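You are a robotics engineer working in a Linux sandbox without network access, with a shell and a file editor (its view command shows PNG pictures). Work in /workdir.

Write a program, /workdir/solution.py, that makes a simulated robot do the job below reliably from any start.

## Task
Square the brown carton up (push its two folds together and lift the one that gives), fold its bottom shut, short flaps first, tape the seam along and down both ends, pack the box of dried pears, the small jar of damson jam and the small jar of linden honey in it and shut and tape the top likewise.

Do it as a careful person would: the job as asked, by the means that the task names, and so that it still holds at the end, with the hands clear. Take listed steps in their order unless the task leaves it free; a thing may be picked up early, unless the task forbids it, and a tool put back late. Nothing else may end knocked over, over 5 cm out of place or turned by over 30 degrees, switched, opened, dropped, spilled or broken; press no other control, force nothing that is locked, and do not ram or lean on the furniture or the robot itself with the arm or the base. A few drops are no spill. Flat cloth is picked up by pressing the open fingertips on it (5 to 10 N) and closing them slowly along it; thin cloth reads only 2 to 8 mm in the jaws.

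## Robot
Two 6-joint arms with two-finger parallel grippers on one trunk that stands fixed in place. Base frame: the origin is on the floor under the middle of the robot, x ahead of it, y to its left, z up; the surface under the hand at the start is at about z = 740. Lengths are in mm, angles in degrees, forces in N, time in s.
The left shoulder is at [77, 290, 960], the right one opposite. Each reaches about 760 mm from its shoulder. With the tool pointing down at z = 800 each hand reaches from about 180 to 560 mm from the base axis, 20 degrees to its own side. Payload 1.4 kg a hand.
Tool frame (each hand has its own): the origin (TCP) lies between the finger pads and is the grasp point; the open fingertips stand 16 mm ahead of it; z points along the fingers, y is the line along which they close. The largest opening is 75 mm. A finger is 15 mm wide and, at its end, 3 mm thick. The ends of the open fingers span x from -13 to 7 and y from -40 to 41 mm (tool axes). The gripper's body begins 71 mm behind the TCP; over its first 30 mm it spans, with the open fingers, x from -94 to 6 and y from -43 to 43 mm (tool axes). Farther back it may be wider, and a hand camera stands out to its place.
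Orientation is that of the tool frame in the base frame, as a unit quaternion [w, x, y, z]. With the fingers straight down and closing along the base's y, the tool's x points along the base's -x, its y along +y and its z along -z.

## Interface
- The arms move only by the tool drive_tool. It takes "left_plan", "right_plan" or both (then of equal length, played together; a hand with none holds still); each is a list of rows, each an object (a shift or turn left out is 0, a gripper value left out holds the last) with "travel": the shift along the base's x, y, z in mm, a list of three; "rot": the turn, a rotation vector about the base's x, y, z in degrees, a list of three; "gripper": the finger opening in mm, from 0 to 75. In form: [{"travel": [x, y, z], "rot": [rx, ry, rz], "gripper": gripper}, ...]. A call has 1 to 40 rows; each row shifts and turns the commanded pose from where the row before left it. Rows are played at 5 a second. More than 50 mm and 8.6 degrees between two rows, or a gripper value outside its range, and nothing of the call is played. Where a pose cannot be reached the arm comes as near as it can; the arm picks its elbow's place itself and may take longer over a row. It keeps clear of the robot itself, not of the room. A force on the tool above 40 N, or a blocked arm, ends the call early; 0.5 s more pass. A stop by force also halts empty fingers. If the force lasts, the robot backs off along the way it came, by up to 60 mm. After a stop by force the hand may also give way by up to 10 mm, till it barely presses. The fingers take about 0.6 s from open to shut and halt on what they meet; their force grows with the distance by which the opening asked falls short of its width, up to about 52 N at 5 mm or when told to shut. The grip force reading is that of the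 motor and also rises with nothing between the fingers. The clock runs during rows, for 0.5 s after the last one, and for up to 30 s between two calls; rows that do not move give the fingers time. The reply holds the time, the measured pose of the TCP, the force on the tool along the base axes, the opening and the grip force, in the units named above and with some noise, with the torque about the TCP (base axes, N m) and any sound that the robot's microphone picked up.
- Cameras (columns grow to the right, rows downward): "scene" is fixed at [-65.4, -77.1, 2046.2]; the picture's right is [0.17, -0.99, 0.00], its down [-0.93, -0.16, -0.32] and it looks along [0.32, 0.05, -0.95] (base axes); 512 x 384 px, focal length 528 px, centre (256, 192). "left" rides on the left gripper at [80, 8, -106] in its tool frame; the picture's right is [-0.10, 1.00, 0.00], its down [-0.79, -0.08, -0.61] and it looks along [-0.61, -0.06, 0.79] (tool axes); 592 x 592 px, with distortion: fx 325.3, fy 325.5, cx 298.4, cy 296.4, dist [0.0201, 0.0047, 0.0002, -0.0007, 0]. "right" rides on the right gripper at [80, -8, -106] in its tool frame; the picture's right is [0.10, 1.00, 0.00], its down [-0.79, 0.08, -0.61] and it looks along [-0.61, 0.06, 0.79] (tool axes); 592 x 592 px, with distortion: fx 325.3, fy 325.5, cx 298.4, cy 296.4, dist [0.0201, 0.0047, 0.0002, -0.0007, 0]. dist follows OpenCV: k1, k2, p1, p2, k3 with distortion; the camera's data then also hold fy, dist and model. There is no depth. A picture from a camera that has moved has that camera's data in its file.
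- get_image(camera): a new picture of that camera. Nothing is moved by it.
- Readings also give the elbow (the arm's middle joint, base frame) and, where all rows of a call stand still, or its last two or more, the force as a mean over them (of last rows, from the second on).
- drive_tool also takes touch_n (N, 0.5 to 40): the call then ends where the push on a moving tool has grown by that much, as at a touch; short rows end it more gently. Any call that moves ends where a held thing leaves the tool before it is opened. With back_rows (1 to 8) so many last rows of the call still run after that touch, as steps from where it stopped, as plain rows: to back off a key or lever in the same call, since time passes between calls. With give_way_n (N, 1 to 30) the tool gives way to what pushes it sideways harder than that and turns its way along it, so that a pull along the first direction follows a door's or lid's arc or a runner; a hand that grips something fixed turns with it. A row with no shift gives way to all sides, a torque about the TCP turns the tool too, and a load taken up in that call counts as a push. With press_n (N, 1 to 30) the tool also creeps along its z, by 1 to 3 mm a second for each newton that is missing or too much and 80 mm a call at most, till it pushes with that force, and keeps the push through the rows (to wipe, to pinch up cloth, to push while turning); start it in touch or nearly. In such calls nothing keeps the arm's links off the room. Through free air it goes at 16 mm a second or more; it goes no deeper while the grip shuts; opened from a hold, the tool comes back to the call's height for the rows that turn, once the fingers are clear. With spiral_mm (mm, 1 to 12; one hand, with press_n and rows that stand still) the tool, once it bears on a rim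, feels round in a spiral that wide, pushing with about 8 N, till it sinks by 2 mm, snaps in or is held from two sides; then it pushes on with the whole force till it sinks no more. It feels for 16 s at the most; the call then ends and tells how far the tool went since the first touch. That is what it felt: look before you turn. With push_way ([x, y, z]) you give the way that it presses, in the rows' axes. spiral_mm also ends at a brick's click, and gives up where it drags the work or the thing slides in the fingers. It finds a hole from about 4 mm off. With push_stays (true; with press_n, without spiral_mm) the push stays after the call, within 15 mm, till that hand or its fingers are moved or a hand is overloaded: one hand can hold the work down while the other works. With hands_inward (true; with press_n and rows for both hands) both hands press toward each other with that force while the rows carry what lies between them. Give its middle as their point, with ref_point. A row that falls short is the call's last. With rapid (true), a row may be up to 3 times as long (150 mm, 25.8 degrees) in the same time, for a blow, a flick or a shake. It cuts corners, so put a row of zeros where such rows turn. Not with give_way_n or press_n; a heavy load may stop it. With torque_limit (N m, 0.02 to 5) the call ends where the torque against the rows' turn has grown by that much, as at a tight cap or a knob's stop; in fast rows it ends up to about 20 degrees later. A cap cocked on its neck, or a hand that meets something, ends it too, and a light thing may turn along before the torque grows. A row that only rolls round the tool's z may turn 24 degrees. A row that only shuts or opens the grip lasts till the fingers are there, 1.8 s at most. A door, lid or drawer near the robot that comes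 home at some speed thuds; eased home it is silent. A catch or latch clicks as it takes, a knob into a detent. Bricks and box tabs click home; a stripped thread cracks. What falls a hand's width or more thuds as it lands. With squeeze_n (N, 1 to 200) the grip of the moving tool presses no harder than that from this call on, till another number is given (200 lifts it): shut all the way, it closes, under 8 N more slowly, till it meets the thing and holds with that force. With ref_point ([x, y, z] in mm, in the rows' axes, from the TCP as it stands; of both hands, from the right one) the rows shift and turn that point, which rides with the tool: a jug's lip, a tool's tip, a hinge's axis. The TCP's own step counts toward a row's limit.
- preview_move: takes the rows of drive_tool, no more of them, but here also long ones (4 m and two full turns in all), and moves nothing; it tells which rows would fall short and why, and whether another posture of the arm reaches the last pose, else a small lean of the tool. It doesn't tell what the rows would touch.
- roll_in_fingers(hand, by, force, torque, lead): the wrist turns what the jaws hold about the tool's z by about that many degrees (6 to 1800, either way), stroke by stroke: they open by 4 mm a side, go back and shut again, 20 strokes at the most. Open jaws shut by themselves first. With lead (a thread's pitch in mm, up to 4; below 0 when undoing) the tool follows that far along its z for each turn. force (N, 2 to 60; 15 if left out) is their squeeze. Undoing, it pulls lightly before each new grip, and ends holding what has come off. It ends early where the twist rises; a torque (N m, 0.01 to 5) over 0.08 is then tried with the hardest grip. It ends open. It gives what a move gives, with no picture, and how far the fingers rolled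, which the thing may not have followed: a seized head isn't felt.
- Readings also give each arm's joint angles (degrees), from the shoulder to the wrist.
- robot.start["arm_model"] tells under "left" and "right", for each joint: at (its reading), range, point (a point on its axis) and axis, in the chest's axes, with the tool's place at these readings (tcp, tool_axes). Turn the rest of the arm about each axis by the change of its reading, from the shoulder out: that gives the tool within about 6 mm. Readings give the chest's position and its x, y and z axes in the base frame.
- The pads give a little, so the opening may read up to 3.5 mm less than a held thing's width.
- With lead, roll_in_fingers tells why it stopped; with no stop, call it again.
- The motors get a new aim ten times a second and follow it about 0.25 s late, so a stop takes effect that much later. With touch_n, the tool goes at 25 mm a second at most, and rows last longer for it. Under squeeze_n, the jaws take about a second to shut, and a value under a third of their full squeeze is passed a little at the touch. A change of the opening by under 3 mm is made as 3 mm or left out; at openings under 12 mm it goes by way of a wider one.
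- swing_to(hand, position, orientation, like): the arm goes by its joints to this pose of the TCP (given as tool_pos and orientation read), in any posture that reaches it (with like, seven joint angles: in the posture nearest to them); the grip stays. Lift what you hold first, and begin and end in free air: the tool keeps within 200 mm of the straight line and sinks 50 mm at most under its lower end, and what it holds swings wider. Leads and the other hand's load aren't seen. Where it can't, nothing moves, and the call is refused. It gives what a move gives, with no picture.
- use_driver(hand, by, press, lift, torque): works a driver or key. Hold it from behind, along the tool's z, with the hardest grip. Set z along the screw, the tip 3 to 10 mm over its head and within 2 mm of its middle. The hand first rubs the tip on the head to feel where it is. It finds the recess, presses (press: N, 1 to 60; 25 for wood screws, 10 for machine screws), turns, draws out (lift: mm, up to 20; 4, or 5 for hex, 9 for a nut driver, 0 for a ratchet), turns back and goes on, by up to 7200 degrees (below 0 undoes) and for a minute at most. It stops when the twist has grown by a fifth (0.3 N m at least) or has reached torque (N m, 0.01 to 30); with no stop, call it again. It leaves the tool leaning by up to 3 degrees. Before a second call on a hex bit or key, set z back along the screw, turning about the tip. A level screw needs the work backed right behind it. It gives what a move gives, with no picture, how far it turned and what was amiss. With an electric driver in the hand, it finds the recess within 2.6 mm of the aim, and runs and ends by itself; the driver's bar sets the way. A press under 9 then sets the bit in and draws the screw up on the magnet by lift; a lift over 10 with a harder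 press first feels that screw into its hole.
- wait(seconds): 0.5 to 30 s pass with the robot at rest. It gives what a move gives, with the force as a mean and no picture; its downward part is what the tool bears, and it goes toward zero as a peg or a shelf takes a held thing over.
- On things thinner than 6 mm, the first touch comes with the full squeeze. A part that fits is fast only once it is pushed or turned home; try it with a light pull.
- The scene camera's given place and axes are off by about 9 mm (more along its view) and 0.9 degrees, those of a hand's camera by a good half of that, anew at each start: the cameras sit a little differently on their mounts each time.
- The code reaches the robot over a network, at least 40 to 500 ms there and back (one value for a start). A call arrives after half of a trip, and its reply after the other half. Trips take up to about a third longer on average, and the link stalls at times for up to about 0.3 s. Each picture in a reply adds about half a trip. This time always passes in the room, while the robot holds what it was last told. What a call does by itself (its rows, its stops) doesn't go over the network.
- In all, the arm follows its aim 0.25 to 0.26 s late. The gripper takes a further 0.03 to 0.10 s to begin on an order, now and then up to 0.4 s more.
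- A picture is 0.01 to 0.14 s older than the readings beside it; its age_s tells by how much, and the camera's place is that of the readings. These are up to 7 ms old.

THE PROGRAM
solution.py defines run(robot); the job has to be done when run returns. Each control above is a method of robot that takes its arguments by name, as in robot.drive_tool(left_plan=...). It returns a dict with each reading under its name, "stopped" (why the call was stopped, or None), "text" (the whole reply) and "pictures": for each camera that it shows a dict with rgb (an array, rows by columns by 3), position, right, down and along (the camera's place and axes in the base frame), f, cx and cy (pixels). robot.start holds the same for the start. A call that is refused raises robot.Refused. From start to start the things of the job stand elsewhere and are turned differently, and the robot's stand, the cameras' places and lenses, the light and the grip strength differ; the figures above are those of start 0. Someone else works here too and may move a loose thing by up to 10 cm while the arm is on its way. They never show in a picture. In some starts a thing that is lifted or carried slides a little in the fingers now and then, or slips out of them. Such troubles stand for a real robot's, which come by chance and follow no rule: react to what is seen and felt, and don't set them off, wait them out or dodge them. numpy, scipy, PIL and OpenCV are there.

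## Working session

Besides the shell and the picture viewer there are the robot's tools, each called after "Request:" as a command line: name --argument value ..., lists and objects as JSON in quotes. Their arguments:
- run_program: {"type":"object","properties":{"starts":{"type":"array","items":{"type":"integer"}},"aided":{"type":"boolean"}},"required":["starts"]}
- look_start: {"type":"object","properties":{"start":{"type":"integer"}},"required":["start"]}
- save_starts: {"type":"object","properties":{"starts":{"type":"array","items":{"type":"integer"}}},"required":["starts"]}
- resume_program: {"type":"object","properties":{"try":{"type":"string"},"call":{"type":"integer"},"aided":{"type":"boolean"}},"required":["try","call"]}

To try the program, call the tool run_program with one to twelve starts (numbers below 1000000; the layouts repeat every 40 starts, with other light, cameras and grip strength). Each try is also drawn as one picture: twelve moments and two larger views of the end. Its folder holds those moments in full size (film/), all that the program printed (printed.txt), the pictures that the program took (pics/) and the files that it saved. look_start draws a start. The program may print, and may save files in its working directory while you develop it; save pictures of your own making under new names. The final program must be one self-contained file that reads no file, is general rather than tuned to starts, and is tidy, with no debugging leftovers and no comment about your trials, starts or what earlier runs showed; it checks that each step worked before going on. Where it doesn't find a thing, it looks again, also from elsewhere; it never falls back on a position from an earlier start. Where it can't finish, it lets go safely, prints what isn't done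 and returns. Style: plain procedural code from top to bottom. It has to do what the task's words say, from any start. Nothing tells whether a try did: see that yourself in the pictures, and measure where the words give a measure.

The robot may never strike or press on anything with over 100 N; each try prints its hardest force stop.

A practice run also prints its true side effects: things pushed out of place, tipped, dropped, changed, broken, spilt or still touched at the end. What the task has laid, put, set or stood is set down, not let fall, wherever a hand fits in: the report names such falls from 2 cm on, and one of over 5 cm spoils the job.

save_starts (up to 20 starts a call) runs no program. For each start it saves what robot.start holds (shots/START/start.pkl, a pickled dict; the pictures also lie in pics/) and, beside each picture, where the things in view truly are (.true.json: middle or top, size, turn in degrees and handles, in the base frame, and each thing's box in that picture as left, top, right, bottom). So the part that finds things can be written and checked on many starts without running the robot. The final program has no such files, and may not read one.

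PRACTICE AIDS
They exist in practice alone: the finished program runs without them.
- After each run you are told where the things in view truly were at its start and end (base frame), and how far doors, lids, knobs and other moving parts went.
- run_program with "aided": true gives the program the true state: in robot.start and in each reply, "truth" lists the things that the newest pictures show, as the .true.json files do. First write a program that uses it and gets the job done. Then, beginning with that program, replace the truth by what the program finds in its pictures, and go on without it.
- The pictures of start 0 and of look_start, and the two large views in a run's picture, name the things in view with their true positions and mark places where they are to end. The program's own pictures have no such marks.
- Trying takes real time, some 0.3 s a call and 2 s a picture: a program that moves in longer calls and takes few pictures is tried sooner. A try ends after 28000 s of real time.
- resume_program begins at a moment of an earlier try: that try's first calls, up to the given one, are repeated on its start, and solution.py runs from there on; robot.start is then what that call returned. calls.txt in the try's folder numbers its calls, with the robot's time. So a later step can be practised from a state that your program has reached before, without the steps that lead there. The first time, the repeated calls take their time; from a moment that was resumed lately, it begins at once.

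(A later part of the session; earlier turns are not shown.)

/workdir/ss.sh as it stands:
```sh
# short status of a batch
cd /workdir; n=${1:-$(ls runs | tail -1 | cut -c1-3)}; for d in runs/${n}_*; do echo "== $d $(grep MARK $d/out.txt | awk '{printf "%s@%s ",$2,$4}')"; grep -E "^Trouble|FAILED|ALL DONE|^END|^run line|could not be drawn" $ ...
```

Request:
run_program --starts '[2,3,10,13,14,15,17,18,19,20,21,23]' --aided true

```text
start 2: the program ran to its end; ended at 1693 s after 860 calls; force stops 0; side effects: none; picture: runs/098_start2/film.png
truly, at the start (base frame, mm): brown carton middle [303.0, -167.0, 742.0], turned -74.0 degrees; box of dried pears middle [481.0, 174.0, 770.0], turned -117.0 degrees; brown carton inside top [260.0, -180.0, 813.0], turned -74.0 degrees; small jar of damson jam middle [334.0, 103.0, 776.0], turned -139.0 degrees; small jar of linden honey middle [562.0, -18.0, 776.0], turned -33.0 degrees; brown carton back wall middle [342.0, -301.0, 751.0], turned to 178.0 degrees (shut 90.0, open 0.0); brown carton back top flap middle [425.0, -277.0, 751.0], turned to 0.0 degrees (shut 90.0, open 0.0); brown carton front top flap middle [386.0, -143.0, 742.0], turned to 0.0 degrees (shut 90.0, open 0.0); brown carton left wall middle [295.0, -138.0, 748.0], turned to 2.0 degrees (shut 90.0, open 0.0); brown carton left top flap middle [374.0, -115.0, 748.0], turned to 0.0 degrees (shut 90.0, open 0.0); brown carton back bottom flap middle [259.0, -326.0, 751.0], turned to 0.0 degrees (shut 90.0, open 0.0); brown carton front bottom flap middle [220.0, -191.0, 742.0], turned to 0.0 degrees (shut 90.0, open 0.0); brown carton left bottom flap middle [216.0, -161.0, 748.0], turned to 0.0 degrees (shut 90.0, open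 0.0); folded green t-shirt middle [377.0, 690.0, 771.0], turned -89.0 degrees; folded blue t-shirt middle [380.0, 694.0, 750.0], turned -91.0 degrees; red tape gun middle [418.0, -563.0, 769.0], turned 21.0 degrees
truly, at the end (base frame, mm): brown carton middle [477.0, -29.0, 792.0], turned -57.0 degrees; brown carton back top flap middle [390.0, -93.0, 843.0], turned to 89.9 degrees (shut 90.0, open 0.0); brown carton right top flap middle [454.0, -127.0, 839.0], turned to 89.9 degrees (shut 90.0, open 0.0); brown carton back wall middle [360.0, -113.0, 792.0], turned to 92.5 degrees (shut 90.0, open 0.0); brown carton right wall middle [474.0, -156.0, 792.0], turned to 87.5 degrees (shut 90.0, open 0.0); red tape gun middle [413.0, -567.0, 769.0], turned 23.0 degrees; brown carton front top flap middle [447.0, -49.0, 843.0], turned to 90.2 degrees (shut 90.0, open 0.0); brown carton back bottom flap middle [390.0, -93.0, 742.0], turned to 90.0 degrees (shut 90.0, open 0.0); brown carton left top flap middle [384.0, -15.0, 839.0], turned to 89.9 degrees (shut 90.0, open 0.0); brown carton left wall middle [363.0, 14.0, 792.0], turned to 87.5 degrees (shut 90.0, open 0.0)
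truly, parts that move: brown carton back wall turns from 90 (shut) to 0 (open) degrees: 178 at the start, 45 to 178 on the way, 92.5 at the end; brown carton back top flap turns from 90 (shut) to 0 (open) degrees: 0 at the start, -1.1 to 90.3 on the way, 89.9 at the end; brown carton front top flap turns from 90 (shut) to 0 (open) degrees: 0 at the start, -1.5 to 90.4 on the way, 90.2 at the end; brown carton left wall turns from 90 (shut) to 0 (open) degrees: 2 at the start, 2 to 135 on the way, 87.5 at the end; brown carton left top flap turns from 90 (shut) to 0 (open) degrees: 0 at the start, -0.7 to 105.8 on the way, 89.9 at the end; brown carton back bottom flap turns from 90 (shut) to 0 (open) degrees: 0 at the start, -3.3 to 90.3 on the way, 90 at the end; brown carton front bottom flap turns from 90 (shut) to 0 (open) degrees: 0 at the start, -2.6 to 90.3 on the way, 90 at the end; brown carton left bottom flap turns from 90 (shut) to 0 (open) degrees: 0 at the start, -0.9 to 117.9 on the way, 89.7 at the end

start 3: the program ran to its end; ended at 1651 s after 826 calls; force stops 0; side effects: none; picture: runs/098_start3/film.png
truly, at the start (base frame, mm): brown carton middle [350.0, -147.0, 742.0], turned -71.0 degrees; box of dried pears middle [268.0, 94.0, 770.0], turned -90.0 degrees; brown carton inside top [308.0, -162.0, 813.0], turned -71.0 degrees; small jar of damson jam middle [443.0, 121.0, 776.0], turned -108.0 degrees; small jar of linden honey middle [417.0, 27.0, 776.0], turned 139.0 degrees; brown carton back wall middle [396.0, -279.0, 751.0], turned to 178.0 degrees (shut 90.0, open 0.0); brown carton left wall middle [340.0, -118.0, 748.0], turned to 2.0 degrees (shut 90.0, open 0.0); brown carton front bottom flap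 middle [268.0, -175.0, 742.0], turned to 0.0 degrees (shut 90.0, open 0.0); brown carton left bottom flap middle [262.0, -146.0, 748.0], turned to 0.0 degrees (shut 90.0, open 0.0); brown carton back bottom flap middle [315.0, -307.0, 751.0], turned to 0.0 degrees (shut 90.0, open 0.0); brown carton front top flap middle [431.0, -118.0, 742.0], turned to 0.0 degrees (shut 90.0, open 0.0); brown carton left top flap middle [418.0, -91.0, 748.0], turned to 0.0 degrees (shut 90.0, open 0.0); brown carton back top flap middle [478.0, -250.0, 751.0], turned to 0.0 degrees (shut 90.0, open 0.0); folded green t-shirt middle [377.0, 690.0, 771.0], turned -89.0 degrees; folded blue t-shirt middle [380.0, 694.0, 750.0], turned -91.0 degrees; red tape gun middle [401.0, -527.0, 769.0], turned 16.0 degrees
truly, at the end (base frame, mm): brown carton middle [477.0, -26.0, 792.0], turned -57.0 degrees; brown carton back top flap middle [390.0, -90.0, 843.0], turned to 90.3 degrees (shut 90.0, open 0.0); brown carton right top flap middle [453.0, -124.0, 839.0], turned to 90.0 degrees (shut 90.0, open 0.0); red tape gun middle [397.0, -530.0, 769.0], turned 16.0 degrees; brown carton back wall middle [360.0, -110.0, 792.0], turned to 92.6 degrees (shut 90.0, open 0.0); brown carton right wall middle [474.0, -154.0, 792.0], turned to 87.4 degrees (shut 90.0, open 0.0); brown carton front top flap middle [447.0, -46.0, 843.0], turned to 90.3 degrees (shut 90.0, open 0.0); brown carton back bottom flap middle [390.0, -90.0, 742.0], turned to 90.0 degrees (shut 90.0, open 0.0); brown carton left top flap middle [384.0, -12.0, 839.0], turned to 90.0 degrees (shut 90.0, open 0.0); brown carton left wall middle [363.0, 17.0, 792.0], turned to 87.4 degrees (shut 90.0, open 0.0); folded green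 t-shirt middle [377.0, 690.0, 771.0], turned -89.0 degrees; folded blue t-shirt middle [380.0, 694.0, 750.0], turned -91.0 degrees
truly, parts that move: brown carton back wall turns from 90 (shut) to 0 (open) degrees: 178 at the start, 45 to 178 on the way, 92.6 at the end; brown carton left wall turns from 90 (shut) to 0 (open) degrees: 2 at the start, 2 to 135 on the way, 87.4 at the end; brown carton front bottom flap turns from 90 (shut) to 0 (open) degrees: 0 at the start, -2.2 to 90.3 on the way, 90 at the end; brown carton left bottom flap turns from 90 (shut) to 0 (open) degrees: 0 at the start, -0.6 to 116.9 on the way, 89.7 at the end; brown carton back bottom flap turns from 90 (shut) to 0 (open) degrees: 0 at the start, -5.3 to 90.3 on the way, 90 at the end; brown carton front top flap turns from 90 (shut) to 0 (open) degrees: 0 at the start, -1.5 to 90.3 on the way, 90.3 at the end; brown carton left top flap turns from 90 (shut) to 0 (open) degrees: 0 at the start, -0.8 to 106.3 on the way, 90 at the end; brown carton back top flap turns from 90 (shut) to 0 (open) degrees: 0 at the start, -0.2 to 90.4 on the way, 90.3 at the end

start 10: the program ran to its end; ended at 1605 s after 833 calls; force stops 0; side effects: none; picture: runs/098_start10/film.png
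truly, at the start (base frame, mm): brown carton middle [501.0, -150.0, 742.0], turned -41.0 degrees; box of dried pears middle [529.0, 256.0, 770.0], turned 144.0 degrees; brown carton inside top [471.0, -184.0, 813.0], turned -41.0 degrees; small jar of damson jam middle [353.0, 96.0, 776.0], turned 94.0 degrees; small jar of linden honey middle [546.0, 64.0, 776.0], turned 143.0 degrees; brown carton left bottom flap middle [423.0, -192.0, 748.0], turned to 0.0 degrees (shut 90.0, open 0.0); brown carton front bottom flap middle [443.0, -215.0, 742.0], turned to 0.0 degrees (shut 90.0, open 0.0); brown carton left wall middle [478.0, -130.0, 748.0], turned to 2.0 degrees (shut 90.0, open 0.0); brown carton left top flap middle [533.0, -68.0, 748.0], turned to 0.0 degrees (shut 90.0, open 0.0); brown carton front top flap middle [558.0, -86.0, 742.0], turned to 0.0 degrees (shut 90.0, open 0.0); brown carton back bottom flap middle [548.0, -308.0, 751.0], turned to 0.0 degrees (shut 90.0, open 0.0); brown carton back wall middle [605.0, -243.0, 751.0], turned to 178.0 degrees (shut 90.0, open 0.0); brown carton back top flap middle [663.0, -178.0, 751.0], turned to 0.0 degrees (shut 90.0, open 0.0)
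truly, at the end (base frame, mm): brown carton middle [475.0, -29.0, 792.0], turned -55.0 degrees; brown carton back top flap middle [390.0, -96.0, 843.0], turned to 90.2 degrees (shut 90.0, open 0.0); brown carton right top flap middle [454.0, -128.0, 839.0], turned to 89.8 degrees (shut 90.0, open 0.0); brown carton back wall middle [361.0, -116.0, 792.0], turned to 92.7 degrees (shut 90.0, open 0.0); brown carton right wall middle [476.0, -156.0, 792.0], turned to 87.3 degrees (shut 90.0, open 0.0); brown carton front top flap middle [446.0, -49.0, 843.0], turned to 90.2 degrees (shut 90.0, open 0.0); brown carton back bottom flap middle [390.0, -96.0, 742.0], turned to 90.0 degrees (shut 90.0, open 0.0); brown carton left top flap middle [381.0, -17.0, 839.0], turned to 89.8 degrees (shut 90.0, open 0.0); red tape gun middle [539.0, -496.0, 769.0], turned 7.0 degrees; brown carton left wall middle [360.0, 11.0, 792.0], turned to 87.3 degrees (shut 90.0, open 0.0)
truly, parts that move: brown carton left bottom flap turns from 90 (shut) to 0 (open) degrees: 0 at the start, -0.4 to 113.1 on the way, 89.7 at the end; brown carton front bottom flap turns from 90 (shut) to 0 (open) degrees: 0 at the start, -2.5 to 90.3 on the way, 90 at the end; brown carton left wall turns from 90 (shut) to 0 (open) degrees: 2 at the start, 2 to 135 on the way, 87.3 at the end; brown carton left top flap turns from 90 (shut) to 0 (open) degrees: 0 at the start, -0.1 to 103.9 on the way, 89.8 at the end; brown carton front top flap turns from 90 (shut) to 0 (open) degrees: 0 at the start, -1.5 to 90.3 on the way, 90.2 at the end; brown carton back bottom flap turns from 90 (shut) to 0 (open) degrees: 0 at the start, -8.4 to 90.3 on the way, 90 at the end; brown carton back wall turns from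 90 (shut) to 0 (open) degrees: 178 at the start, 45 to 178 on the way, 92.7 at the end; brown carton back top flap turns from 90 (shut) to 0 (open) degrees: 0 at the start, -0.8 to 90.3 on the way, 90.2 at the end

start 13: the program ran to its end; ended at 1601 s after 809 calls; force stops 0; side effects: none; picture: runs/098_start13/film.png
truly, at the start (base frame, mm): brown carton middle [415.0, -145.0, 742.0], turned -4.0 degrees; box of dried pears middle [614.0, 228.0, 770.0], turned 126.0 degrees; brown carton inside top [412.0, -189.0, 813.0], turned -4.0 degrees; small jar of damson jam middle [387.0, 84.0, 776.0], turned 5.0 degrees; small jar of linden honey middle [531.0, 111.0, 776.0], turned -128.0 degrees; brown carton left bottom flap middle [380.0, -225.0, 748.0], turned to 0.0 degrees (shut 90.0, open 0.0); brown carton left wall middle [385.0, -143.0, 748.0], turned to 2.0 degrees (shut 90.0, open 0.0); brown carton front bottom flap middle [409.0, -231.0, 742.0], turned to 0.0 degrees (shut 90.0, open 0.0); brown carton left top flap middle [390.0, -60.0, 748.0], turned to 0.0 degrees (shut 90.0, open 0.0); brown carton front top flap middle [420.0, -58.0, 742.0], turned to 0.0 degrees (shut 90.0, open 0.0); brown carton back bottom flap middle [549.0, -239.0, 751.0], turned to 0.0 degrees (shut 90.0, open 0.0); brown carton back wall middle [554.0, -153.0, 751.0], turned to 178.0 degrees (shut 90.0, open 0.0); brown carton back top flap middle [560.0, -67.0, 751.0], turned to 0.0 degrees (shut 90.0, open 0.0); brown carton right top flap middle [589.0, -73.0, 744.0], turned to -0.0 degrees (shut 90.0, open 0.0); folded green t-shirt middle [477.0, 740.0, 771.0], turned -89.0 degrees; red tape gun middle [577.0, -496.0, 769.0], turned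 5.0 degrees
truly, at the end (base frame, mm): brown carton middle [479.0, -26.0, 792.0], turned -55.0 degrees; brown carton back top flap middle [394.0, -93.0, 843.0], turned to 89.8 degrees (shut 90.0, open 0.0); brown carton back wall middle [365.0, -113.0, 792.0], turned to 92.7 degrees (shut 90.0, open 0.0); brown carton right top flap middle [459.0, -124.0, 839.0], turned to 89.9 degrees (shut 90.0, open 0.0); brown carton right wall middle [480.0, -153.0, 792.0], turned to 87.3 degrees (shut 90.0, open 0.0); brown carton front top flap middle [450.0, -46.0, 843.0], turned to 90.3 degrees (shut 90.0, open 0.0); brown carton back bottom flap middle [394.0, -93.0, 742.0], turned to 90.0 degrees (shut 90.0, open 0.0); brown carton left top flap middle [385.0, -14.0, 839.0], turned to 89.9 degrees (shut 90.0, open 0.0); brown carton left wall middle [363.0, 14.0, 792.0], turned to 87.3 degrees (shut 90.0, open 0.0); red tape gun middle [573.0, -494.0, 769.0], turned 6.0 degrees
truly, parts that move: brown carton left bottom flap turns from 90 (shut) to 0 (open) degrees: 0 at the start, -0.7 to 114.2 on the way, 89.7 at the end; brown carton left wall turns from 90 (shut) to 0 (open) degrees: 2 at the start, 2 to 135 on the way, 87.3 at the end; brown carton front bottom flap turns from 90 (shut) to 0 (open) degrees: 0 at the start, -1.8 to 90.4 on the way, 90 at the end; brown carton left top flap turns from 90 (shut) to 0 (open) degrees: 0 at the start, 0 to 104.7 on the way, 89.9 at the end; brown carton front top flap turns from 90 (shut) to 0 (open) degrees: 0 at the start, -1.6 to 90.3 on the way, 90.3 at the end; brown carton back bottom flap turns from 90 (shut) to 0 (open) degrees: 0 at the start, -6.5 to 90.3 on the way, 90 at the end; brown carton back wall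 turns from 90 (shut) to 0 (open) degrees: 178 at the start, 45 to 178 on the way, 92.7 at the end; brown carton back top flap turns from 90 (shut) to 0 (open) degrees: 0 at the start, -0.8 to 90.3 on the way, 89.8 at the end

start 14: the program ran to its end; ended at 1768 s after 820 calls; force stops 0; side effects: none; picture: runs/098_start14/film.png
truly, at the start (base frame, mm): brown carton middle [476.0, -127.0, 742.0], turned -111.0 degrees; box of dried pears middle [642.0, 37.0, 770.0], turned 82.0 degrees; brown carton inside top [435.0, -110.0, 813.0], turned -111.0 degrees; small jar of damson jam middle [476.0, 79.0, 776.0], turned 10.0 degrees; small jar of linden honey middle [360.0, 221.0, 776.0], turned 145.0 degrees; brown carton back bottom flap middle [345.0, -225.0, 751.0], turned to 0.0 degrees (shut 90.0, open 0.0); brown carton front bottom flap middle [396.0, -95.0, 742.0], turned to 0.0 degrees (shut 90.0, open 0.0); brown carton left bottom flap middle [411.0, -69.0, 748.0], turned to 0.0 degrees (shut 90.0, open 0.0); brown carton back wall middle [425.0, -257.0, 751.0], turned to 178.0 degrees (shut 90.0, open 0.0); brown carton left wall middle [487.0, -99.0, 748.0], turned to 2.0 degrees (shut 90.0, open 0.0); folded green t-shirt middle [477.0, 690.0, 771.0], turned -89.0 degrees; brown carton back top flap middle [505.0, -289.0, 751.0], turned to 0.0 degrees (shut 90.0, open 0.0); brown carton front top flap middle [557.0, -158.0, 742.0], turned to 0.0 degrees (shut 90.0, open 0.0); brown carton left top flap middle [564.0, -129.0, 748.0], turned to 0.0 degrees (shut 90.0, open 0.0); folded blue t-shirt middle [480.0, 694.0, 750.0], turned -91.0 degrees
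truly, at the end (base frame, mm): brown carton middle [478.0, -31.0, 792.0], turned -58.0 degrees; brown carton back top flap middle [390.0, -94.0, 843.0], turned to 90.0 degrees (shut 90.0, open 0.0); brown carton right top flap middle [453.0, -129.0, 839.0], turned to 89.9 degrees (shut 90.0, open 0.0); brown carton back wall middle [359.0, -113.0, 792.0], turned to 92.7 degrees (shut 90.0, open 0.0); brown carton right wall middle [473.0, -158.0, 792.0], turned to 87.3 degrees (shut 90.0, open 0.0); red tape gun middle [476.0, -511.0, 769.0], turned 15.0 degrees; brown carton front top flap middle [447.0, -50.0, 843.0], turned to 90.3 degrees (shut 90.0, open 0.0); brown carton back bottom flap middle [390.0, -94.0, 742.0], turned to 90.0 degrees (shut 90.0, open 0.0); brown carton left top flap middle [385.0, -15.0, 839.0], turned to 89.9 degrees (shut 90.0, open 0.0); brown carton left wall middle [364.0, 14.0, 792.0], turned to 87.3 degrees (shut 90.0, open 0.0)
truly, parts that move: brown carton back bottom flap turns from 90 (shut) to 0 (open) degrees: 0 at the start, -7.3 to 90.3 on the way, 90 at the end; brown carton front bottom flap turns from 90 (shut) to 0 (open) degrees: 0 at the start, -2.2 to 90.4 on the way, 90 at the end; brown carton left bottom flap turns from 90 (shut) to 0 (open) degrees: 0 at the start, -1.4 to 112.5 on the way, 89.7 at the end; brown carton back wall turns from 90 (shut) to 0 (open) degrees: 178 at the start, 45 to 178 on the way, 92.7 at the end; brown carton left wall turns from 90 (shut) to 0 (open) degrees: 2 at the start, 2 to 135 on the way, 87.3 at the end; brown carton back top flap turns from 90 (shut) to 0 (open) degrees: 0 at the start, -1.5 to 90.3 on the way, 90 at the end; brown carton front top flap turns from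 90 (shut) to 0 (open) degrees: 0 at the start, -1.5 to 90.3 on the way, 90.3 at the end; brown carton left top flap turns from 90 (shut) to 0 (open) degrees: 0 at the start, -0.2 to 106.3 on the way, 89.9 at the end

start 15: the program ran to its end; ended at 1080 s after 475 calls; force stops 0; side effects: none; picture: runs/098_start15/film.png
truly, at the start (base frame, mm): brown carton middle [485.0, -130.0, 742.0], turned -103.0 degrees; box of dried pears middle [590.0, 85.0, 770.0], turned -172.0 degrees; brown carton inside top [441.0, -119.0, 813.0], turned -103.0 degrees; small jar of damson jam middle [345.0, 151.0, 776.0], turned -158.0 degrees; small jar of linden honey middle [436.0, 150.0, 776.0], turned 79.0 degrees; brown carton front bottom flap middle [401.0, -110.0, 742.0], turned to 0.0 degrees (shut 90.0, open 0.0); brown carton left bottom flap middle [411.0, -81.0, 748.0], turned to 0.0 degrees (shut 90.0, open 0.0); brown carton back bottom flap middle [369.0, -246.0, 751.0], turned to 0.0 degrees (shut 90.0, open 0.0); brown carton left wall middle [492.0, -100.0, 748.0], turned to 2.0 degrees (shut 90.0, open 0.0); brown carton back wall middle [453.0, -266.0, 751.0], turned to 178.0 degrees (shut 90.0, open 0.0); brown carton left top flap middle [572.0, -119.0, 748.0], turned to 0.0 degrees (shut 90.0, open 0.0); brown carton front top flap middle [569.0, -149.0, 742.0], turned to 0.0 degrees (shut 90.0, open 0.0); brown carton back top flap middle [537.0, -285.0, 751.0], turned to 0.0 degrees (shut 90.0, open 0.0)
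truly, at the end (base frame, mm): brown carton middle [386.0, -87.0, 885.0], turned 84.0 degrees; box of dried pears middle [431.0, 398.0, 770.0], turned -95.0 degrees; small jar of damson jam middle [330.0, 403.0, 776.0], turned -109.0 degrees; small jar of linden honey middle [326.0, 299.0, 776.0], turned 100.0 degrees; brown carton left wall middle [376.0, -185.0, 813.0], turned to 87.2 degrees (shut 90.0, open 0.0); brown carton left top flap middle [458.0, -193.0, 813.0], turned to 1.2 degrees (shut 90.0, open 0.0); red tape gun middle [420.0, -471.0, 769.0], turned 49.0 degrees; brown carton left bottom flap middle [333.0, -145.0, 815.0], turned to 89.9 degrees (shut 90.0, open 0.0); brown carton front top flap middle [472.0, -96.0, 885.0], turned to -0.1 degrees (shut 90.0, open 0.0); brown carton front bottom flap middle [336.0, -82.0, 850.0], turned to 90.2 degrees (shut 90.0, open 0.0); brown carton back wall middle [387.0, -81.0, 742.0], turned to 92.8 degrees (shut 90.0, open 0.0); brown carton back top flap middle [473.0, -90.0, 742.0], turned to 1.0 degrees (shut 90.0, open 0.0); brown carton back bottom flap middle [337.0, -75.0, 777.0], turned to 90.1 degrees (shut 90.0, open 0.0); brown carton right bottom flap middle [347.0, -13.0, 812.0], turned to 89.9 degrees (shut 90.0, open 0.0); brown carton right top flap middle [480.0, 9.0, 814.0], turned to -0.0 degrees (shut 90.0, open 0.0); brown carton right wall middle [398.0, 17.0, 813.0], turned to 87.2 degrees (shut 90.0, open 0.0)
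truly, parts that move: brown carton front bottom flap turns from 90 (shut) to 0 (open) degrees: 0 at the start, -2.3 to 90.3 on the way, 90.2 at the end; brown carton left bottom flap turns from 90 (shut) to 0 (open) degrees: 0 at the start, -0.8 to 111.8 on the way, 89.9 at the end; brown carton back bottom flap turns from 90 (shut) to 0 (open) degrees: 0 at the start, -7.1 to 90.3 on the way, 90.1 at the end; brown carton left wall turns from 90 (shut) to 0 (open) degrees: 2 at the start, 2 to 135 on the way, 87.2 at the end; brown carton back wall turns from 90 (shut) to 0 (open) degrees: 178 at the start, 45 to 178 on the way, 92.8 at the end; brown carton left top flap turns from 90 (shut) to 0 (open) degrees: 0 at the start, 0 to 2.5 on the way, 1.2 at the end; brown carton front top flap turns from 90 (shut) to 0 (open) degrees: 0 at the start, -1 to 2.4 on the way, -0.1 at the end; brown carton back top flap turns from 90 (shut) to 0 (open) degrees: 0 at the start, -0.6 to 2.3 on the way, 1 at the end

start 17: the program ran to its end; ended at 1190 s after 562 calls; force stops 0; side effects: none; picture: runs/098_start17/film.png
truly, at the start (base frame, mm): brown carton middle [440.0, -113.0, 742.0], turned -105.0 degrees; box of dried pears middle [401.0, 171.0, 770.0], turned -69.0 degrees; brown carton inside top [397.0, -102.0, 813.0], turned -105.0 degrees; small jar of damson jam middle [236.0, 20.0, 776.0], turned 177.0 degrees; small jar of linden honey middle [221.0, 231.0, 776.0], turned 170.0 degrees; brown carton front bottom flap middle [357.0, -91.0, 742.0], turned to 0.0 degrees (shut 90.0, open 0.0); brown carton left bottom flap middle [368.0, -63.0, 748.0], turned to 0.0 degrees (shut 90.0, open 0.0); brown carton back bottom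 flap middle [321.0, -226.0, 751.0], turned to 0.0 degrees (shut 90.0, open 0.0); brown carton left wall middle [448.0, -84.0, 748.0], turned to 2.0 degrees (shut 90.0, open 0.0); brown carton right bottom flap middle [317.0, -256.0, 744.0], turned to -0.0 degrees (shut 90.0, open 0.0); brown carton back wall middle [404.0, -248.0, 751.0], turned to 178.0 degrees (shut 90.0, open 0.0); brown carton right wall middle [396.0, -278.0, 744.0], turned to 2.0 degrees (shut 90.0, open 0.0); brown carton left top flap middle [527.0, -105.0, 748.0], turned to 0.0 degrees (shut 90.0, open 0.0); brown carton front top flap middle [523.0, -136.0, 742.0], turned to 0.0 degrees (shut 90.0, open 0.0); brown carton back top flap middle [487.0, -271.0, 751.0], turned to 0.0 degrees (shut 90.0, open 0.0); brown carton right top flap middle [476.0, -299.0, 744.0], turned to -0.0 degrees (shut 90.0, open 0.0)
truly, at the end (base frame, mm): brown carton middle [354.0, 60.0, 792.0], turned 54.0 degrees; box of dried pears middle [406.0, 29.0, 774.0], turned 145.0 degrees; small jar of damson jam middle [451.0, 75.0, 783.0], turned 109.0 degrees; red tape gun middle [427.0, -451.0, 769.0], turned 53.0 degrees; brown carton left top flap middle [355.0, -62.0, 875.0], turned to 1.2 degrees (shut 90.0, open 0.0); brown carton front top flap middle [354.0, 60.0, 879.0], turned to -0.5 degrees (shut 90.0, open 0.0); brown carton right top flap middle [474.0, 103.0, 875.0], turned to -0.0 degrees (shut 90.0, open 0.0); brown carton left wall middle [355.0, -62.0, 792.0], turned to 87.2 degrees (shut 90.0, open 0.0); brown carton right wall middle [474.0, 103.0, 792.0], turned to 87.2 degrees (shut 90.0, open 0.0); brown carton back top flap middle [474.0, -19.0, 879.0], turned to 1.2 degrees (shut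 90.0, open 0.0); brown carton right bottom flap middle [454.0, 73.0, 746.0], turned to 89.8 degrees (shut 90.0, open 0.0); brown carton front bottom flap middle [383.0, 39.0, 742.0], turned to 90.2 degrees (shut 90.0, open 0.0); brown carton left bottom flap middle [374.0, -33.0, 746.0], turned to 89.9 degrees (shut 90.0, open 0.0); brown carton back wall middle [475.0, -19.0, 792.0], turned to 92.8 degrees (shut 90.0, open 0.0); brown carton back bottom flap middle [446.0, 2.0, 742.0], turned to 90.2 degrees (shut 90.0, open 0.0)
truly, parts that move: brown carton front bottom flap turns from 90 (shut) to 0 (open) degrees: 0 at the start, -1.5 to 90.4 on the way, 90.2 at the end; brown carton left bottom flap turns from 90 (shut) to 0 (open) degrees: 0 at the start, -0.7 to 115.1 on the way, 89.9 at the end; brown carton back bottom flap turns from 90 (shut) to 0 (open) degrees: 0 at the start, -6.4 to 90.3 on the way, 90.2 at the end; brown carton left wall turns from 90 (shut) to 0 (open) degrees: 2 at the start, 2 to 135 on the way, 87.2 at the end; brown carton right bottom flap turns from 90 (shut) to 0 (open) degrees: -0 at the start, -0 to 104.1 on the way, 89.8 at the end; brown carton back wall turns from 90 (shut) to 0 (open) degrees: 178 at the start, 45 to 178 on the way, 92.8 at the end; brown carton right wall turns from 90 (shut) to 0 (open) degrees: 2 at the start, 2 to 135 on the way, 87.2 at the end; brown carton left top flap turns from 90 (shut) to 0 (open) degrees: 0 at the start, 0 to 2.3 on the way, 1.2 at the end

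start 18: the program ran to its end; ended at 1929 s after 802 calls; force stops 0; side effects: none; picture: runs/098_start18/film.png
truly, at the start (base frame, mm): box of dried pears middle [626.0, 114.0, 770.0], turned 89.0 degrees; brown carton inside top [535.0, -144.0, 813.0], turned -140.0 degrees; small jar of damson jam middle [530.0, 220.0, 776.0], turned -69.0 degrees; small jar of linden honey middle [536.0, 120.0, 776.0], turned 13.0 degrees; brown carton back bottom flap middle [401.0, -202.0, 751.0], turned to 0.0 degrees (shut 90.0, open 0.0); brown carton right bottom flap middle [381.0, -225.0, 744.0], turned to -0.0 degrees (shut 90.0, open 0.0); brown carton back wall middle [457.0, -268.0, 751.0], turned to 178.0 degrees (shut 90.0, open 0.0); brown carton right wall middle [434.0, -288.0, 744.0], turned to 2.0 degrees (shut 90.0, open 0.0); brown carton front bottom flap middle [508.0, -112.0, 742.0], turned to 0.0 degrees (shut 90.0, open 0.0); brown carton left bottom flap middle [533.0, -95.0, 748.0], turned to 0.0 degrees (shut 90.0, open 0.0); brown carton left wall middle [587.0, -158.0, 748.0], turned to 2.0 degrees (shut 90.0, open 0.0); brown carton right top flap middle [487.0, -350.0, 744.0], turned to -0.0 degrees (shut 90.0, open 0.0); brown carton back top flap middle [513.0, -334.0, 751.0], turned to 0.0 degrees (shut 90.0, open 0.0); folded green t-shirt middle [477.0, 690.0, 771.0], turned -89.0 degrees; folded blue t-shirt middle [480.0, 695.0, 750.0], turned -91.0 degrees; brown carton front top flap middle [619.0, -244.0, 742.0], turned to 0.0 degrees (shut 90.0, open 0.0)
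truly, at the end (base frame, mm): brown carton middle [472.0, -29.0, 792.0], turned -56.0 degrees; brown carton back top flap middle [387.0, -95.0, 843.0], turned to 90.2 degrees (shut 90.0, open 0.0); brown carton right top flap middle [451.0, -127.0, 839.0], turned to 89.9 degrees (shut 90.0, open 0.0); brown carton back wall middle [358.0, -115.0, 792.0], turned to 92.7 degrees (shut 90.0, open 0.0); brown carton right wall middle [472.0, -156.0, 792.0], turned to 87.3 degrees (shut 90.0, open 0.0); brown carton front top flap middle [443.0, -49.0, 843.0], turned to 90.3 degrees (shut 90.0, open 0.0); brown carton back bottom flap middle [387.0, -95.0, 742.0], turned to 90.0 degrees (shut 90.0, open 0.0); red tape gun middle [505.0, -528.0, 769.0], turned 10.0 degrees; brown carton left top flap middle [379.0, -17.0, 839.0], turned to 89.9 degrees (shut 90.0, open 0.0); brown carton left wall middle [357.0, 12.0, 792.0], turned to 87.3 degrees (shut 90.0, open 0.0)
truly, parts that move: brown carton back bottom flap turns from 90 (shut) to 0 (open) degrees: 0 at the start, -7.7 to 90.3 on the way, 90 at the end; brown carton right bottom flap turns from 90 (shut) to 0 (open) degrees: -0 at the start, -0 to 106.3 on the way, 89.7 at the end; brown carton back wall turns from 90 (shut) to 0 (open) degrees: 178 at the start, 45 to 178 on the way, 92.7 at the end; brown carton right wall turns from 90 (shut) to 0 (open) degrees: 2 at the start, 2 to 135 on the way, 87.3 at the end; brown carton front bottom flap turns from 90 (shut) to 0 (open) degrees: 0 at the start, -1.5 to 90.4 on the way, 90.1 at the end; brown carton left bottom flap turns from 90 (shut) to 0 (open) degrees: 0 at the start, -0.4 to 117.7 on the way, 89.7 at the end; brown carton left wall turns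 from 90 (shut) to 0 (open) degrees: 2 at the start, 2 to 135 on the way, 87.3 at the end; brown carton right top flap turns from 90 (shut) to 0 (open) degrees: -0 at the start, -0 to 107.2 on the way, 89.9 at the end

start 19: the program ran to its end; ended at 1804 s after 865 calls; force stops 0; side effects: none; picture: runs/098_start19/film.png
truly, at the start (base frame, mm): brown carton middle [412.0, -222.0, 742.0], turned -100.0 degrees; box of dried pears middle [540.0, 95.0, 770.0], turned -105.0 degrees; brown carton inside top [368.0, -215.0, 813.0], turned -100.0 degrees; small jar of damson jam middle [383.0, -42.0, 776.0], turned 65.0 degrees; small jar of linden honey middle [267.0, 50.0, 776.0], turned 132.0 degrees; brown carton back bottom flap middle [303.0, -345.0, 751.0], turned to 0.0 degrees (shut 90.0, open 0.0); brown carton back wall middle [389.0, -360.0, 751.0], turned to 178.0 degrees (shut 90.0, open 0.0); brown carton front bottom flap middle [327.0, -208.0, 742.0], turned to 0.0 degrees (shut 90.0, open 0.0); brown carton left bottom flap middle [336.0, -178.0, 748.0], turned to 0.0 degrees (shut 90.0, open 0.0); brown carton left wall middle [417.0, -193.0, 748.0], turned to 2.0 degrees (shut 90.0, open 0.0); brown carton back top flap middle [474.0, -375.0, 751.0], turned to 0.0 degrees (shut 90.0, open 0.0); brown carton front top flap middle [497.0, -237.0, 742.0], turned to 0.0 degrees (shut 90.0, open 0.0); brown carton left top flap middle [499.0, -207.0, 748.0], turned to 0.0 degrees (shut 90.0, open 0.0); red tape gun middle [409.0, -576.0, 769.0], turned 10.0 degrees
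truly, at the end (base frame, mm): brown carton middle [481.0, -26.0, 792.0], turned -56.0 degrees; brown carton back top flap middle [394.0, -91.0, 843.0], turned to 89.8 degrees (shut 90.0, open 0.0); brown carton right top flap middle [458.0, -124.0, 839.0], turned to 89.9 degrees (shut 90.0, open 0.0); brown carton back wall middle [365.0, -111.0, 792.0], turned to 92.6 degrees (shut 90.0, open 0.0); brown carton right wall middle [479.0, -153.0, 792.0], turned to 87.4 degrees (shut 90.0, open 0.0); red tape gun middle [409.0, -580.0, 769.0], turned 12.0 degrees; brown carton front top flap middle [451.0, -46.0, 843.0], turned to 90.3 degrees (shut 90.0, open 0.0); brown carton back bottom flap middle [394.0, -91.0, 742.0], turned to 90.0 degrees (shut 90.0, open 0.0); brown carton left top flap middle [387.0, -13.0, 839.0], turned to 89.9 degrees (shut 90.0, open 0.0); brown carton left wall middle [366.0, 16.0, 792.0], turned to 87.4 degrees (shut 90.0, open 0.0)
truly, parts that move: brown carton back bottom flap turns from 90 (shut) to 0 (open) degrees: 0 at the start, -4.5 to 90.3 on the way, 90 at the end; brown carton back wall turns from 90 (shut) to 0 (open) degrees: 178 at the start, 45 to 178 on the way, 92.6 at the end; brown carton front bottom flap turns from 90 (shut) to 0 (open) degrees: 0 at the start, -1.6 to 90.4 on the way, 90 at the end; brown carton left bottom flap turns from 90 (shut) to 0 (open) degrees: 0 at the start, -0.5 to 117.8 on the way, 89.7 at the end; brown carton left wall turns from 90 (shut) to 0 (open) degrees: 2 at the start, 2 to 135 on the way, 87.4 at the end; brown carton back top flap turns from 90 (shut) to 0 (open) degrees: 0 at the start, -1 to 90.4 on the way, 89.8 at the end; brown carton front top flap turns from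 90 (shut) to 0 (open) degrees: 0 at the start, -1.5 to 90.3 on the way, 90.3 at the end; brown carton left top flap turns from 90 (shut) to 0 (open) degrees: 0 at the start, -0.7 to 107 on the way, 89.9 at the end

start 20: the program ran to its end; ended at 1370 s after 698 calls; force stops 0; side effects: none; picture: runs/098_start20/film.png
truly, at the start (base frame, mm): brown carton middle [531.0, -160.0, 742.0], turned -93.0 degrees; box of dried pears middle [413.0, 230.0, 770.0], turned 176.0 degrees; brown carton inside top [486.0, -158.0, 813.0], turned -93.0 degrees; small jar of damson jam middle [502.0, 142.0, 776.0], turned -151.0 degrees; small jar of linden honey middle [570.0, -13.0, 776.0], turned -91.0 degrees; brown carton left bottom flap middle [450.0, -126.0, 748.0], turned to 0.0 degrees (shut 90.0, open 0.0); brown carton front bottom flap middle [445.0, -156.0, 742.0], turned to 0.0 degrees (shut 90.0, open 0.0); brown carton back bottom flap middle [438.0, -296.0, 751.0], turned to 0.0 degrees (shut 90.0, open 0.0); brown carton right bottom flap middle [440.0, -326.0, 744.0], turned to -0.0 degrees (shut 90.0, open 0.0); brown carton left wall middle [532.0, -130.0, 748.0], turned to 2.0 degrees (shut 90.0, open 0.0); brown carton back wall middle [524.0, -300.0, 751.0], turned to 178.0 degrees (shut 90.0, open 0.0); brown carton left top flap middle [615.0, -134.0, 748.0], turned to 0.0 degrees (shut 90.0, open 0.0); brown carton front top flap middle [617.0, -165.0, 742.0], turned to 0.0 degrees (shut 90.0, open 0.0); brown carton back top flap middle [610.0, -304.0, 751.0], turned to 0.0 degrees (shut 90.0, open 0.0)
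truly, at the end (base frame, mm): brown carton middle [354.0, 58.0, 792.0], turned 54.0 degrees; box of dried pears middle [408.0, 25.0, 774.0], turned 144.0 degrees; small jar of damson jam middle [454.0, 70.0, 783.0], turned 105.0 degrees; small jar of linden honey middle [411.0, 330.0, 776.0], turned -58.0 degrees; red tape gun middle [443.0, -454.0, 769.0], turned 57.0 degrees; brown carton front top flap middle [353.0, 59.0, 879.0], turned to -1.1 degrees (shut 90.0, open 0.0); brown carton left top flap middle [355.0, -63.0, 875.0], turned to 1.1 degrees (shut 90.0, open 0.0); brown carton right top flap middle [473.0, 102.0, 875.0], turned to 0.0 degrees (shut 90.0, open 0.0); brown carton left wall middle [355.0, -64.0, 793.0], turned to 87.3 degrees (shut 90.0, open 0.0); brown carton right wall middle [474.0, 102.0, 793.0], turned to 87.3 degrees (shut 90.0, open 0.0); brown carton back top flap middle [474.0, -20.0, 879.0], turned to 0.5 degrees (shut 90.0, open 0.0); brown carton right bottom flap middle [454.0, 72.0, 746.0], turned to 89.7 degrees (shut 90.0, open 0.0); brown carton front bottom flap middle [383.0, 37.0, 742.0], turned to 90.0 degrees (shut 90.0, open 0.0); brown carton left bottom flap middle [374.0, -34.0, 746.0], turned to 89.7 degrees (shut 90.0, open 0.0); brown carton back wall middle [474.0, -20.0, 793.0], turned to 92.7 degrees (shut 90.0, open 0.0); brown carton back bottom flap middle [445.0, 0.0, 742.0], turned to 89.8 degrees (shut 90.0, open 0.0)
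truly, parts that move: brown carton left bottom flap turns from 90 (shut) to 0 (open) degrees: 0 at the start, -1.1 to 115.5 on the way, 89.7 at the end; brown carton front bottom flap turns from 90 (shut) to 0 (open) degrees: 0 at the start, -1.9 to 90.4 on the way, 90 at the end; brown carton back bottom flap turns from 90 (shut) to 0 (open) degrees: 0 at the start, -6.4 to 90.3 on the way, 89.8 at the end; brown carton right bottom flap turns from 90 (shut) to 0 (open) degrees: -0 at the start, -0 to 107.2 on the way, 89.7 at the end; brown carton left wall turns from 90 (shut) to 0 (open) degrees: 2 at the start, 2 to 135 on the way, 87.3 at the end; brown carton back wall turns from 90 (shut) to 0 (open) degrees: 178 at the start, 45 to 178 on the way, 92.7 at the end; brown carton left top flap turns from 90 (shut) to 0 (open) degrees: 0 at the start, 0 to 2.3 on the way, 1.1 at the end; brown carton front top flap turns from 90 (shut) to 0 (open) degrees: 0 at the start, -1.1 to 2.7 on the way, -1.1 at the end

start 21: the program ran to its end; ended at 1386 s after 676 calls; force stops 0; side effects: none; picture: runs/098_start21/film.png
truly, at the start (base frame, mm): brown carton middle [426.0, -177.0, 742.0], turned -63.0 degrees; box of dried pears middle [568.0, 161.0, 770.0], turned 134.0 degrees; brown carton inside top [387.0, -197.0, 813.0], turned -63.0 degrees; small jar of damson jam middle [315.0, 89.0, 776.0], turned 122.0 degrees; small jar of linden honey middle [414.0, 7.0, 776.0], turned -178.0 degrees; brown carton left bottom flap middle [339.0, -187.0, 748.0], turned to 0.0 degrees (shut 90.0, open 0.0); brown carton front bottom flap middle [349.0, -216.0, 742.0], turned to 0.0 degrees (shut 90.0, open 0.0); brown carton left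 wall middle [413.0, -150.0, 748.0], turned to 2.0 degrees (shut 90.0, open 0.0); brown carton back bottom flap middle [412.0, -341.0, 751.0], turned to 0.0 degrees (shut 90.0, open 0.0); brown carton back wall middle [489.0, -302.0, 751.0], turned to 178.0 degrees (shut 90.0, open 0.0); brown carton left top flap middle [487.0, -113.0, 748.0], turned to 0.0 degrees (shut 90.0, open 0.0); brown carton front top flap middle [504.0, -138.0, 742.0], turned to 0.0 degrees (shut 90.0, open 0.0); brown carton back top flap middle [566.0, -263.0, 751.0], turned to 0.0 degrees (shut 90.0, open 0.0); red tape gun middle [512.0, -514.0, 769.0], turned 5.0 degrees
truly, at the end (base frame, mm): brown carton middle [359.0, 63.0, 792.0], turned 53.0 degrees; box of dried pears middle [407.0, 27.0, 774.0], turned -37.0 degrees; small jar of damson jam middle [457.0, 68.0, 783.0], turned 36.0 degrees; small jar of linden honey middle [295.0, 273.0, 776.0], turned -143.0 degrees; red tape gun middle [433.0, -451.0, 769.0], turned 53.0 degrees; brown carton front top flap middle [358.0, 64.0, 879.0], turned to -0.7 degrees (shut 90.0, open 0.0); brown carton left top flap middle [357.0, -58.0, 875.0], turned to 1.0 degrees (shut 90.0, open 0.0); brown carton right top flap middle [479.0, 104.0, 875.0], turned to -0.0 degrees (shut 90.0, open 0.0); brown carton left wall middle [357.0, -59.0, 792.0], turned to 87.3 degrees (shut 90.0, open 0.0); brown carton right wall middle [479.0, 104.0, 792.0], turned to 87.3 degrees (shut 90.0, open 0.0); brown carton back top flap middle [477.0, -18.0, 879.0], turned to 0.2 degrees (shut 90.0, open 0.0); brown carton right bottom flap middle [459.0, 75.0, 746.0], turned to 89.8 degrees (shut 90.0, open 0.0); brown carton left bottom flap middle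 [377.0, -29.0, 746.0], turned to 89.8 degrees (shut 90.0, open 0.0); brown carton back wall middle [477.0, -18.0, 792.0], turned to 92.7 degrees (shut 90.0, open 0.0); folded green t-shirt middle [427.0, 690.0, 771.0], turned -89.0 degrees; brown carton back bottom flap middle [449.0, 4.0, 742.0], turned to 90.1 degrees (shut 90.0, open 0.0)
truly, parts that move: brown carton left bottom flap turns from 90 (shut) to 0 (open) degrees: 0 at the start, -0.7 to 115 on the way, 89.8 at the end; brown carton front bottom flap turns from 90 (shut) to 0 (open) degrees: 0 at the start, -1.5 to 90.4 on the way, 90.1 at the end; brown carton left wall turns from 90 (shut) to 0 (open) degrees: 2 at the start, 2 to 135 on the way, 87.3 at the end; brown carton back bottom flap turns from 90 (shut) to 0 (open) degrees: 0 at the start, -5.3 to 90.3 on the way, 90.1 at the end; brown carton back wall turns from 90 (shut) to 0 (open) degrees: 178 at the start, 45 to 178 on the way, 92.7 at the end; brown carton left top flap turns from 90 (shut) to 0 (open) degrees: 0 at the start, 0 to 1.1 on the way, 1 at the end; brown carton front top flap turns from 90 (shut) to 0 (open) degrees: 0 at the start, -0.7 to 4 on the way, -0.7 at the end; brown carton back top flap turns from 90 (shut) to 0 (open) degrees: 0 at the start, -0.6 to 1.9 on the way, 0.2 at the end

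start 23: the program ran to its end; ended at 975 s after 499 calls; force stops 0; side effects: none; picture: runs/098_start23/film.png
truly, at the start (base frame, mm): brown carton middle [429.0, -134.0, 742.0], turned -73.0 degrees; box of dried pears middle [542.0, 149.0, 770.0], turned 78.0 degrees; brown carton inside top [387.0, -147.0, 813.0], turned -73.0 degrees; small jar of damson jam middle [457.0, 63.0, 776.0], turned 172.0 degrees; small jar of linden honey middle [452.0, 193.0, 776.0], turned -30.0 degrees; brown carton left bottom flap middle [342.0, -129.0, 748.0], turned to 0.0 degrees (shut 90.0, open 0.0); brown carton front bottom flap middle [347.0, -159.0, 742.0], turned to 0.0 degrees (shut 90.0, open 0.0); brown carton back bottom flap middle [387.0, -293.0, 751.0], turned to 0.0 degrees (shut 90.0, open 0.0); brown carton left wall middle [421.0, -105.0, 748.0], turned to 2.0 degrees (shut 90.0, open 0.0); brown carton back wall middle [470.0, -268.0, 751.0], turned to 178.0 degrees (shut 90.0, open 0.0); brown carton left top flap middle [500.0, -81.0, 748.0], turned to 0.0 degrees (shut 90.0, open 0.0); brown carton front top flap middle [512.0, -109.0, 742.0], turned to 0.0 degrees (shut 90.0, open 0.0); brown carton back top flap middle [552.0, -243.0, 751.0], turned to 0.0 degrees (shut 90.0, open 0.0); folded green t-shirt middle [427.0, 740.0, 771.0], turned -89.0 degrees; folded blue t-shirt middle [430.0, 744.0, 750.0], turned -91.0 degrees; red tape gun middle [556.0, -476.0, 769.0], turned -5.0 degrees
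truly, at the end (base frame, mm): brown carton middle [478.0, -36.0, 861.0], turned 126.0 degrees; brown carton inside top [419.0, -78.0, 906.0], turned 126.0 degrees; small jar of damson jam middle [293.0, 301.0, 776.0], turned -161.0 degrees; brown carton back wall middle [357.0, -115.0, 861.0], turned to 92.7 degrees (shut 90.0, open 0.0); brown carton back bottom flap middle [386.0, -94.0, 912.0], turned to 90.3 degrees (shut 90.0, open 0.0); brown carton left bottom flap middle [457.0, -128.0, 908.0], turned to 90.0 degrees (shut 90.0, open 0.0); brown carton left wall middle [477.0, -158.0, 861.0], turned to 87.3 degrees (shut 90.0, open 0.0); brown carton back top flap middle [358.0, -115.0, 775.0], turned to 0.9 degrees (shut 90.0, open 0.0); brown carton front bottom flap middle [449.0, -57.0, 912.0], turned to 90.3 degrees (shut 90.0, open 0.0); brown carton left top flap middle [477.0, -159.0, 779.0], turned to -0.8 degrees (shut 90.0, open 0.0); brown carton right bottom flap middle [378.0, -23.0, 908.0], turned to 90.0 degrees (shut 90.0, open 0.0); brown carton right wall middle [358.0, 7.0, 861.0], turned to 87.3 degrees (shut 90.0, open 0.0); brown carton right top flap middle [358.0, 7.0, 779.0], turned to 0.2 degrees (shut 90.0, open 0.0); brown carton front top flap middle [477.0, -36.0, 775.0], turned to 0.6 degrees (shut 90.0, open 0.0); red tape gun middle [665.0, -438.0, 769.0], turned 111.0 degrees
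truly, parts that move: brown carton left bottom flap turns from 90 (shut) to 0 (open) degrees: 0 at the start, -0.6 to 114.9 on the way, 90 at the end; brown carton front bottom flap turns from 90 (shut) to 0 (open) degrees: 0 at the start, -3.6 to 90.4 on the way, 90.3 at the end; brown carton back bottom flap turns from 90 (shut) to 0 (open) degrees: 0 at the start, -8.2 to 90.3 on the way, 90.3 at the end; brown carton left wall turns from 90 (shut) to 0 (open) degrees: 2 at the start, 2 to 135 on the way, 87.3 at the end; brown carton back wall turns from 90 (shut) to 0 (open) degrees: 178 at the start, 45 to 178 on the way, 92.7 at the end; brown carton left top flap turns from 90 (shut) to 0 (open) degrees: 0 at the start, -0.8 to 1.4 on the way, -0.8 at the end; brown carton front top flap turns from 90 (shut) to 0 (open) degrees: 0 at the start, -0.7 to 3.6 on the way, 0.6 at the end; brown carton back top flap turns from 90 (shut) to 0 (open) degrees: 0 at the start, -0.7 to 2.5 on the way, 0.9 at the end
```

```bash
cd /workdir && ./ss.sh 098; grep -H inside runs/098_*/out.txt | cut -c10-150 | sed 's/.out.txt//'
```

```text
== runs/098_start10 m0@43 m1@90 m2@148 m3@239 m4@311 m5@399 m6@443 m7@494 m8@529 m9@575 m10@692 m11@741 m12@812 m13@833 
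1 ALL DONE
1 END call 833 t=1604 cpu=57
== runs/098_start13 m0@44 m1@97 m2@146 m3@239 m4@311 m5@396 m6@437 m7@488 m8@521 m9@557 m10@653 m11@706 m12@784 m13@809 
1 ALL DONE
1 END call 809 t=1600 cpu=53
== runs/098_start14 m0@44 m1@117 m2@156 m3@250 m4@318 m5@401 m6@443 m7@489 m8@527 m9@567 m10@669 m11@718 m12@798 m13@820 
1 ALL DONE
1 END call 820 t=1767 cpu=53
== runs/098_start15 m0@46 m1@93 m2@137 m3@230 m4@303 m5@392 
1 Trouble in turning the carton over: a move was stopped (stopped in row 25 (right hand): the arm was blocked; the commanded pose is now the measured on
2 The right hand could not be drawn back: the right hand finds no way to its work.
1 Trouble in turning the carton over: the right hand finds no way to its work.
2 The right hand could not be drawn back: the right hand finds no way to its work.
1 Trouble in turning the carton over: the right hand finds no way to its work.
2 The right hand could not be drawn back: the right hand finds no way to its work.
1 Trouble in turning the carton over: the right hand finds no way to its work.
2 The right hand could not be drawn back: the right hand finds no way to its work.
1 FAILED turning the carton over
1 END call 475 t=1079 cpu=37
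== runs/098_start17 m0@42 m1@78 m2@116 m3@208 m4@278 m5@364 m6@407 m7@452 m8@494 
4 Trouble in packing the jar of linden honey: the carton was not found again.
1 FAILED packing the jar of linden honey
1 END call 562 t=1190 cpu=44
== runs/098_start18 m0@44 m1@101 m2@147 m3@242 m4@312 m5@398 m6@443 m7@485 m8@520 m9@561 m10@650 m11@702 m12@778 m13@802 
1 ALL DONE
1 END call 802 t=1928 cpu=53
== runs/098_start19 m0@44 m1@98 m2@144 m3@241 m4@313 m5@409 m6@452 m7@508 m8@556 m9@597 m10@706 m11@762 m12@844 m13@865 
1 ALL DONE
1 END call 865 t=1803 cpu=58
== runs/098_start2 m0@45 m1@92 m2@131 m3@224 m4@291 m5@374 m6@414 m7@460 m8@496 m9@537 m10@647 m11@757 m12@836 m13@860 
1 Trouble in taping one half of the top: a move was stopped (stopped in row 6 (right hand): the held thing left the tool; the commanded pose is now the 
1 ALL DONE
1 END call 860 t=1692 cpu=65
== runs/098_start20 m0@43 m1@94 m2@186 m3@281 m4@355 m5@441 m6@483 m7@581 m8@624 
1 Trouble in packing the box of dried pears: the box of dried pears is not seen in the carton.
4 Trouble in packing the jar of linden honey: the carton was not found again.
1 FAILED packing the jar of linden honey
1 END call 698 t=1369 cpu=55
== runs/098_start21 m0@44 m1@101 m2@171 m3@266 m4@333 m5@420 m6@463 m7@569 m8@608 
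1 Trouble in packing the box of dried pears: the box of dried pears is not seen in the carton.
4 Trouble in packing the jar of linden honey: the carton was not found again.
1 FAILED packing the jar of linden honey
1 END call 676 t=1385 cpu=53
== runs/098_start23 m0@45 m1@92 m2@168 m3@261 m4@335 
1 Trouble in taping the other half of the bottom: a move was stopped (stopped in row 17 (right hand): the held thing left the tool; the commanded pose i
3 Trouble in taping the other half of the bottom: the right hand finds no way to its work.
1 FAILED taping the other half of the bottom
1 END call 499 t=975 cpu=53
== runs/098_start3 m0@46 m1@94 m2@133 m3@230 m4@295 m5@387 m6@430 m7@479 m8@520 m9@564 m10@671 m11@727 m12@805 m13@826 
1 ALL DONE
1 END call 826 t=1651 cpu=55
start10:493 inside pears [407.9  24.4 144.2] [ 0.1 -6.1 34. ] 0
start10:528 inside n jam [453.3  73.7   0. ] [-64.6   1.3  43. ] 0
start10:574 inside honey [371.  -35.2   0. ] [64.  -0.5 43. ] 0
start13:487 inside pears [406.7  25.4 145.6] [-0.9 -8.1 34. ] 0
start13:520 inside n jam [452.6  70.1   0. ] [-61.    1.4  43. ] 0
start13:556 inside honey [372.8 -40.5   0. ] [67.2  1.9 43. ] 0
start14:488 inside pears [406.6  27.2 146.1] [-4.  -8.3 34. ] 0
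start14:526 inside n jam [455.5  74.    0. ] [-68.   3.  43.] 0
start14:566 inside honey [375.1 -37.8   0. ] [61.6  1.  43. ] 0
start17:451 inside pears [404.8  29.7 145. ] [ -1.9 -11.9  34. ] 0
start17:493 inside n jam [452.8  77.2   0. ] [-65.5  -2.5  43. ] 0
start18:484 inside pears [404.1  25.5 144.2] [-0.8 -7.4 34. ] 0
start18:519 inside n jam [451.2  74.1   0. ] [-65.5  -0.   43. ] 0
start18:560 inside honey [368.3 -38.3   0. ] [66.9 -0.2 43. ] 0
start19:507 inside pears [404.6  20.  144.2] [ 6.1 -7.3 34. ] 0
start19:555 inside n jam [451.6  71.1   0. ] [-58.1  -1.8  43. ] 0
start19:596 inside honey [369.5 -36.1   0. ] [67.3 -3.7 43. ] 0
start2:459 inside pears [407.   22.1 143.8] [  1.3 -13.4  34. ] 0
start2:495 inside n jam [458.3  70.1   0. ] [-66.3  -1.8  43. ] 0
start2:536 inside honey [378.1 -38.6   0. ] [63.5 -2.9 43. ] 0
start20:528 inside pears None [-191.3 -281.1   30. ] 0
start20:545 inside pears None [-191.3 -281.1   30. ] 0
start20:580 inside pears [405.   23.  144.9] [-1.3 -8.4 34. ] 0
start20:623 inside n jam [453.3  68.6   0. ] [-64.8   2.4  43. ] 0
start21:519 inside pears None [-252.9 -115.5   30. ] 0
start21:536 inside pears None [-252.9 -115.5   30. ] 0
start21:568 inside pears [400.7  29.9 143.1] [  3.  -11.5  34. ] 0
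start21:607 inside n jam [452.7  72.3   0. ] [-59.8   3.8  43. ] 0
start3:478 inside pears [403.   20.  144.8] [ 3.1 -7.6 34. ] 0
start3:519 inside n jam [449.9  65.7   0. ] [-59.    2.9  43. ] 0
start3:563 inside honey [376.2 -36.5   0. ] [62.1  3.1 43. ] 0
```

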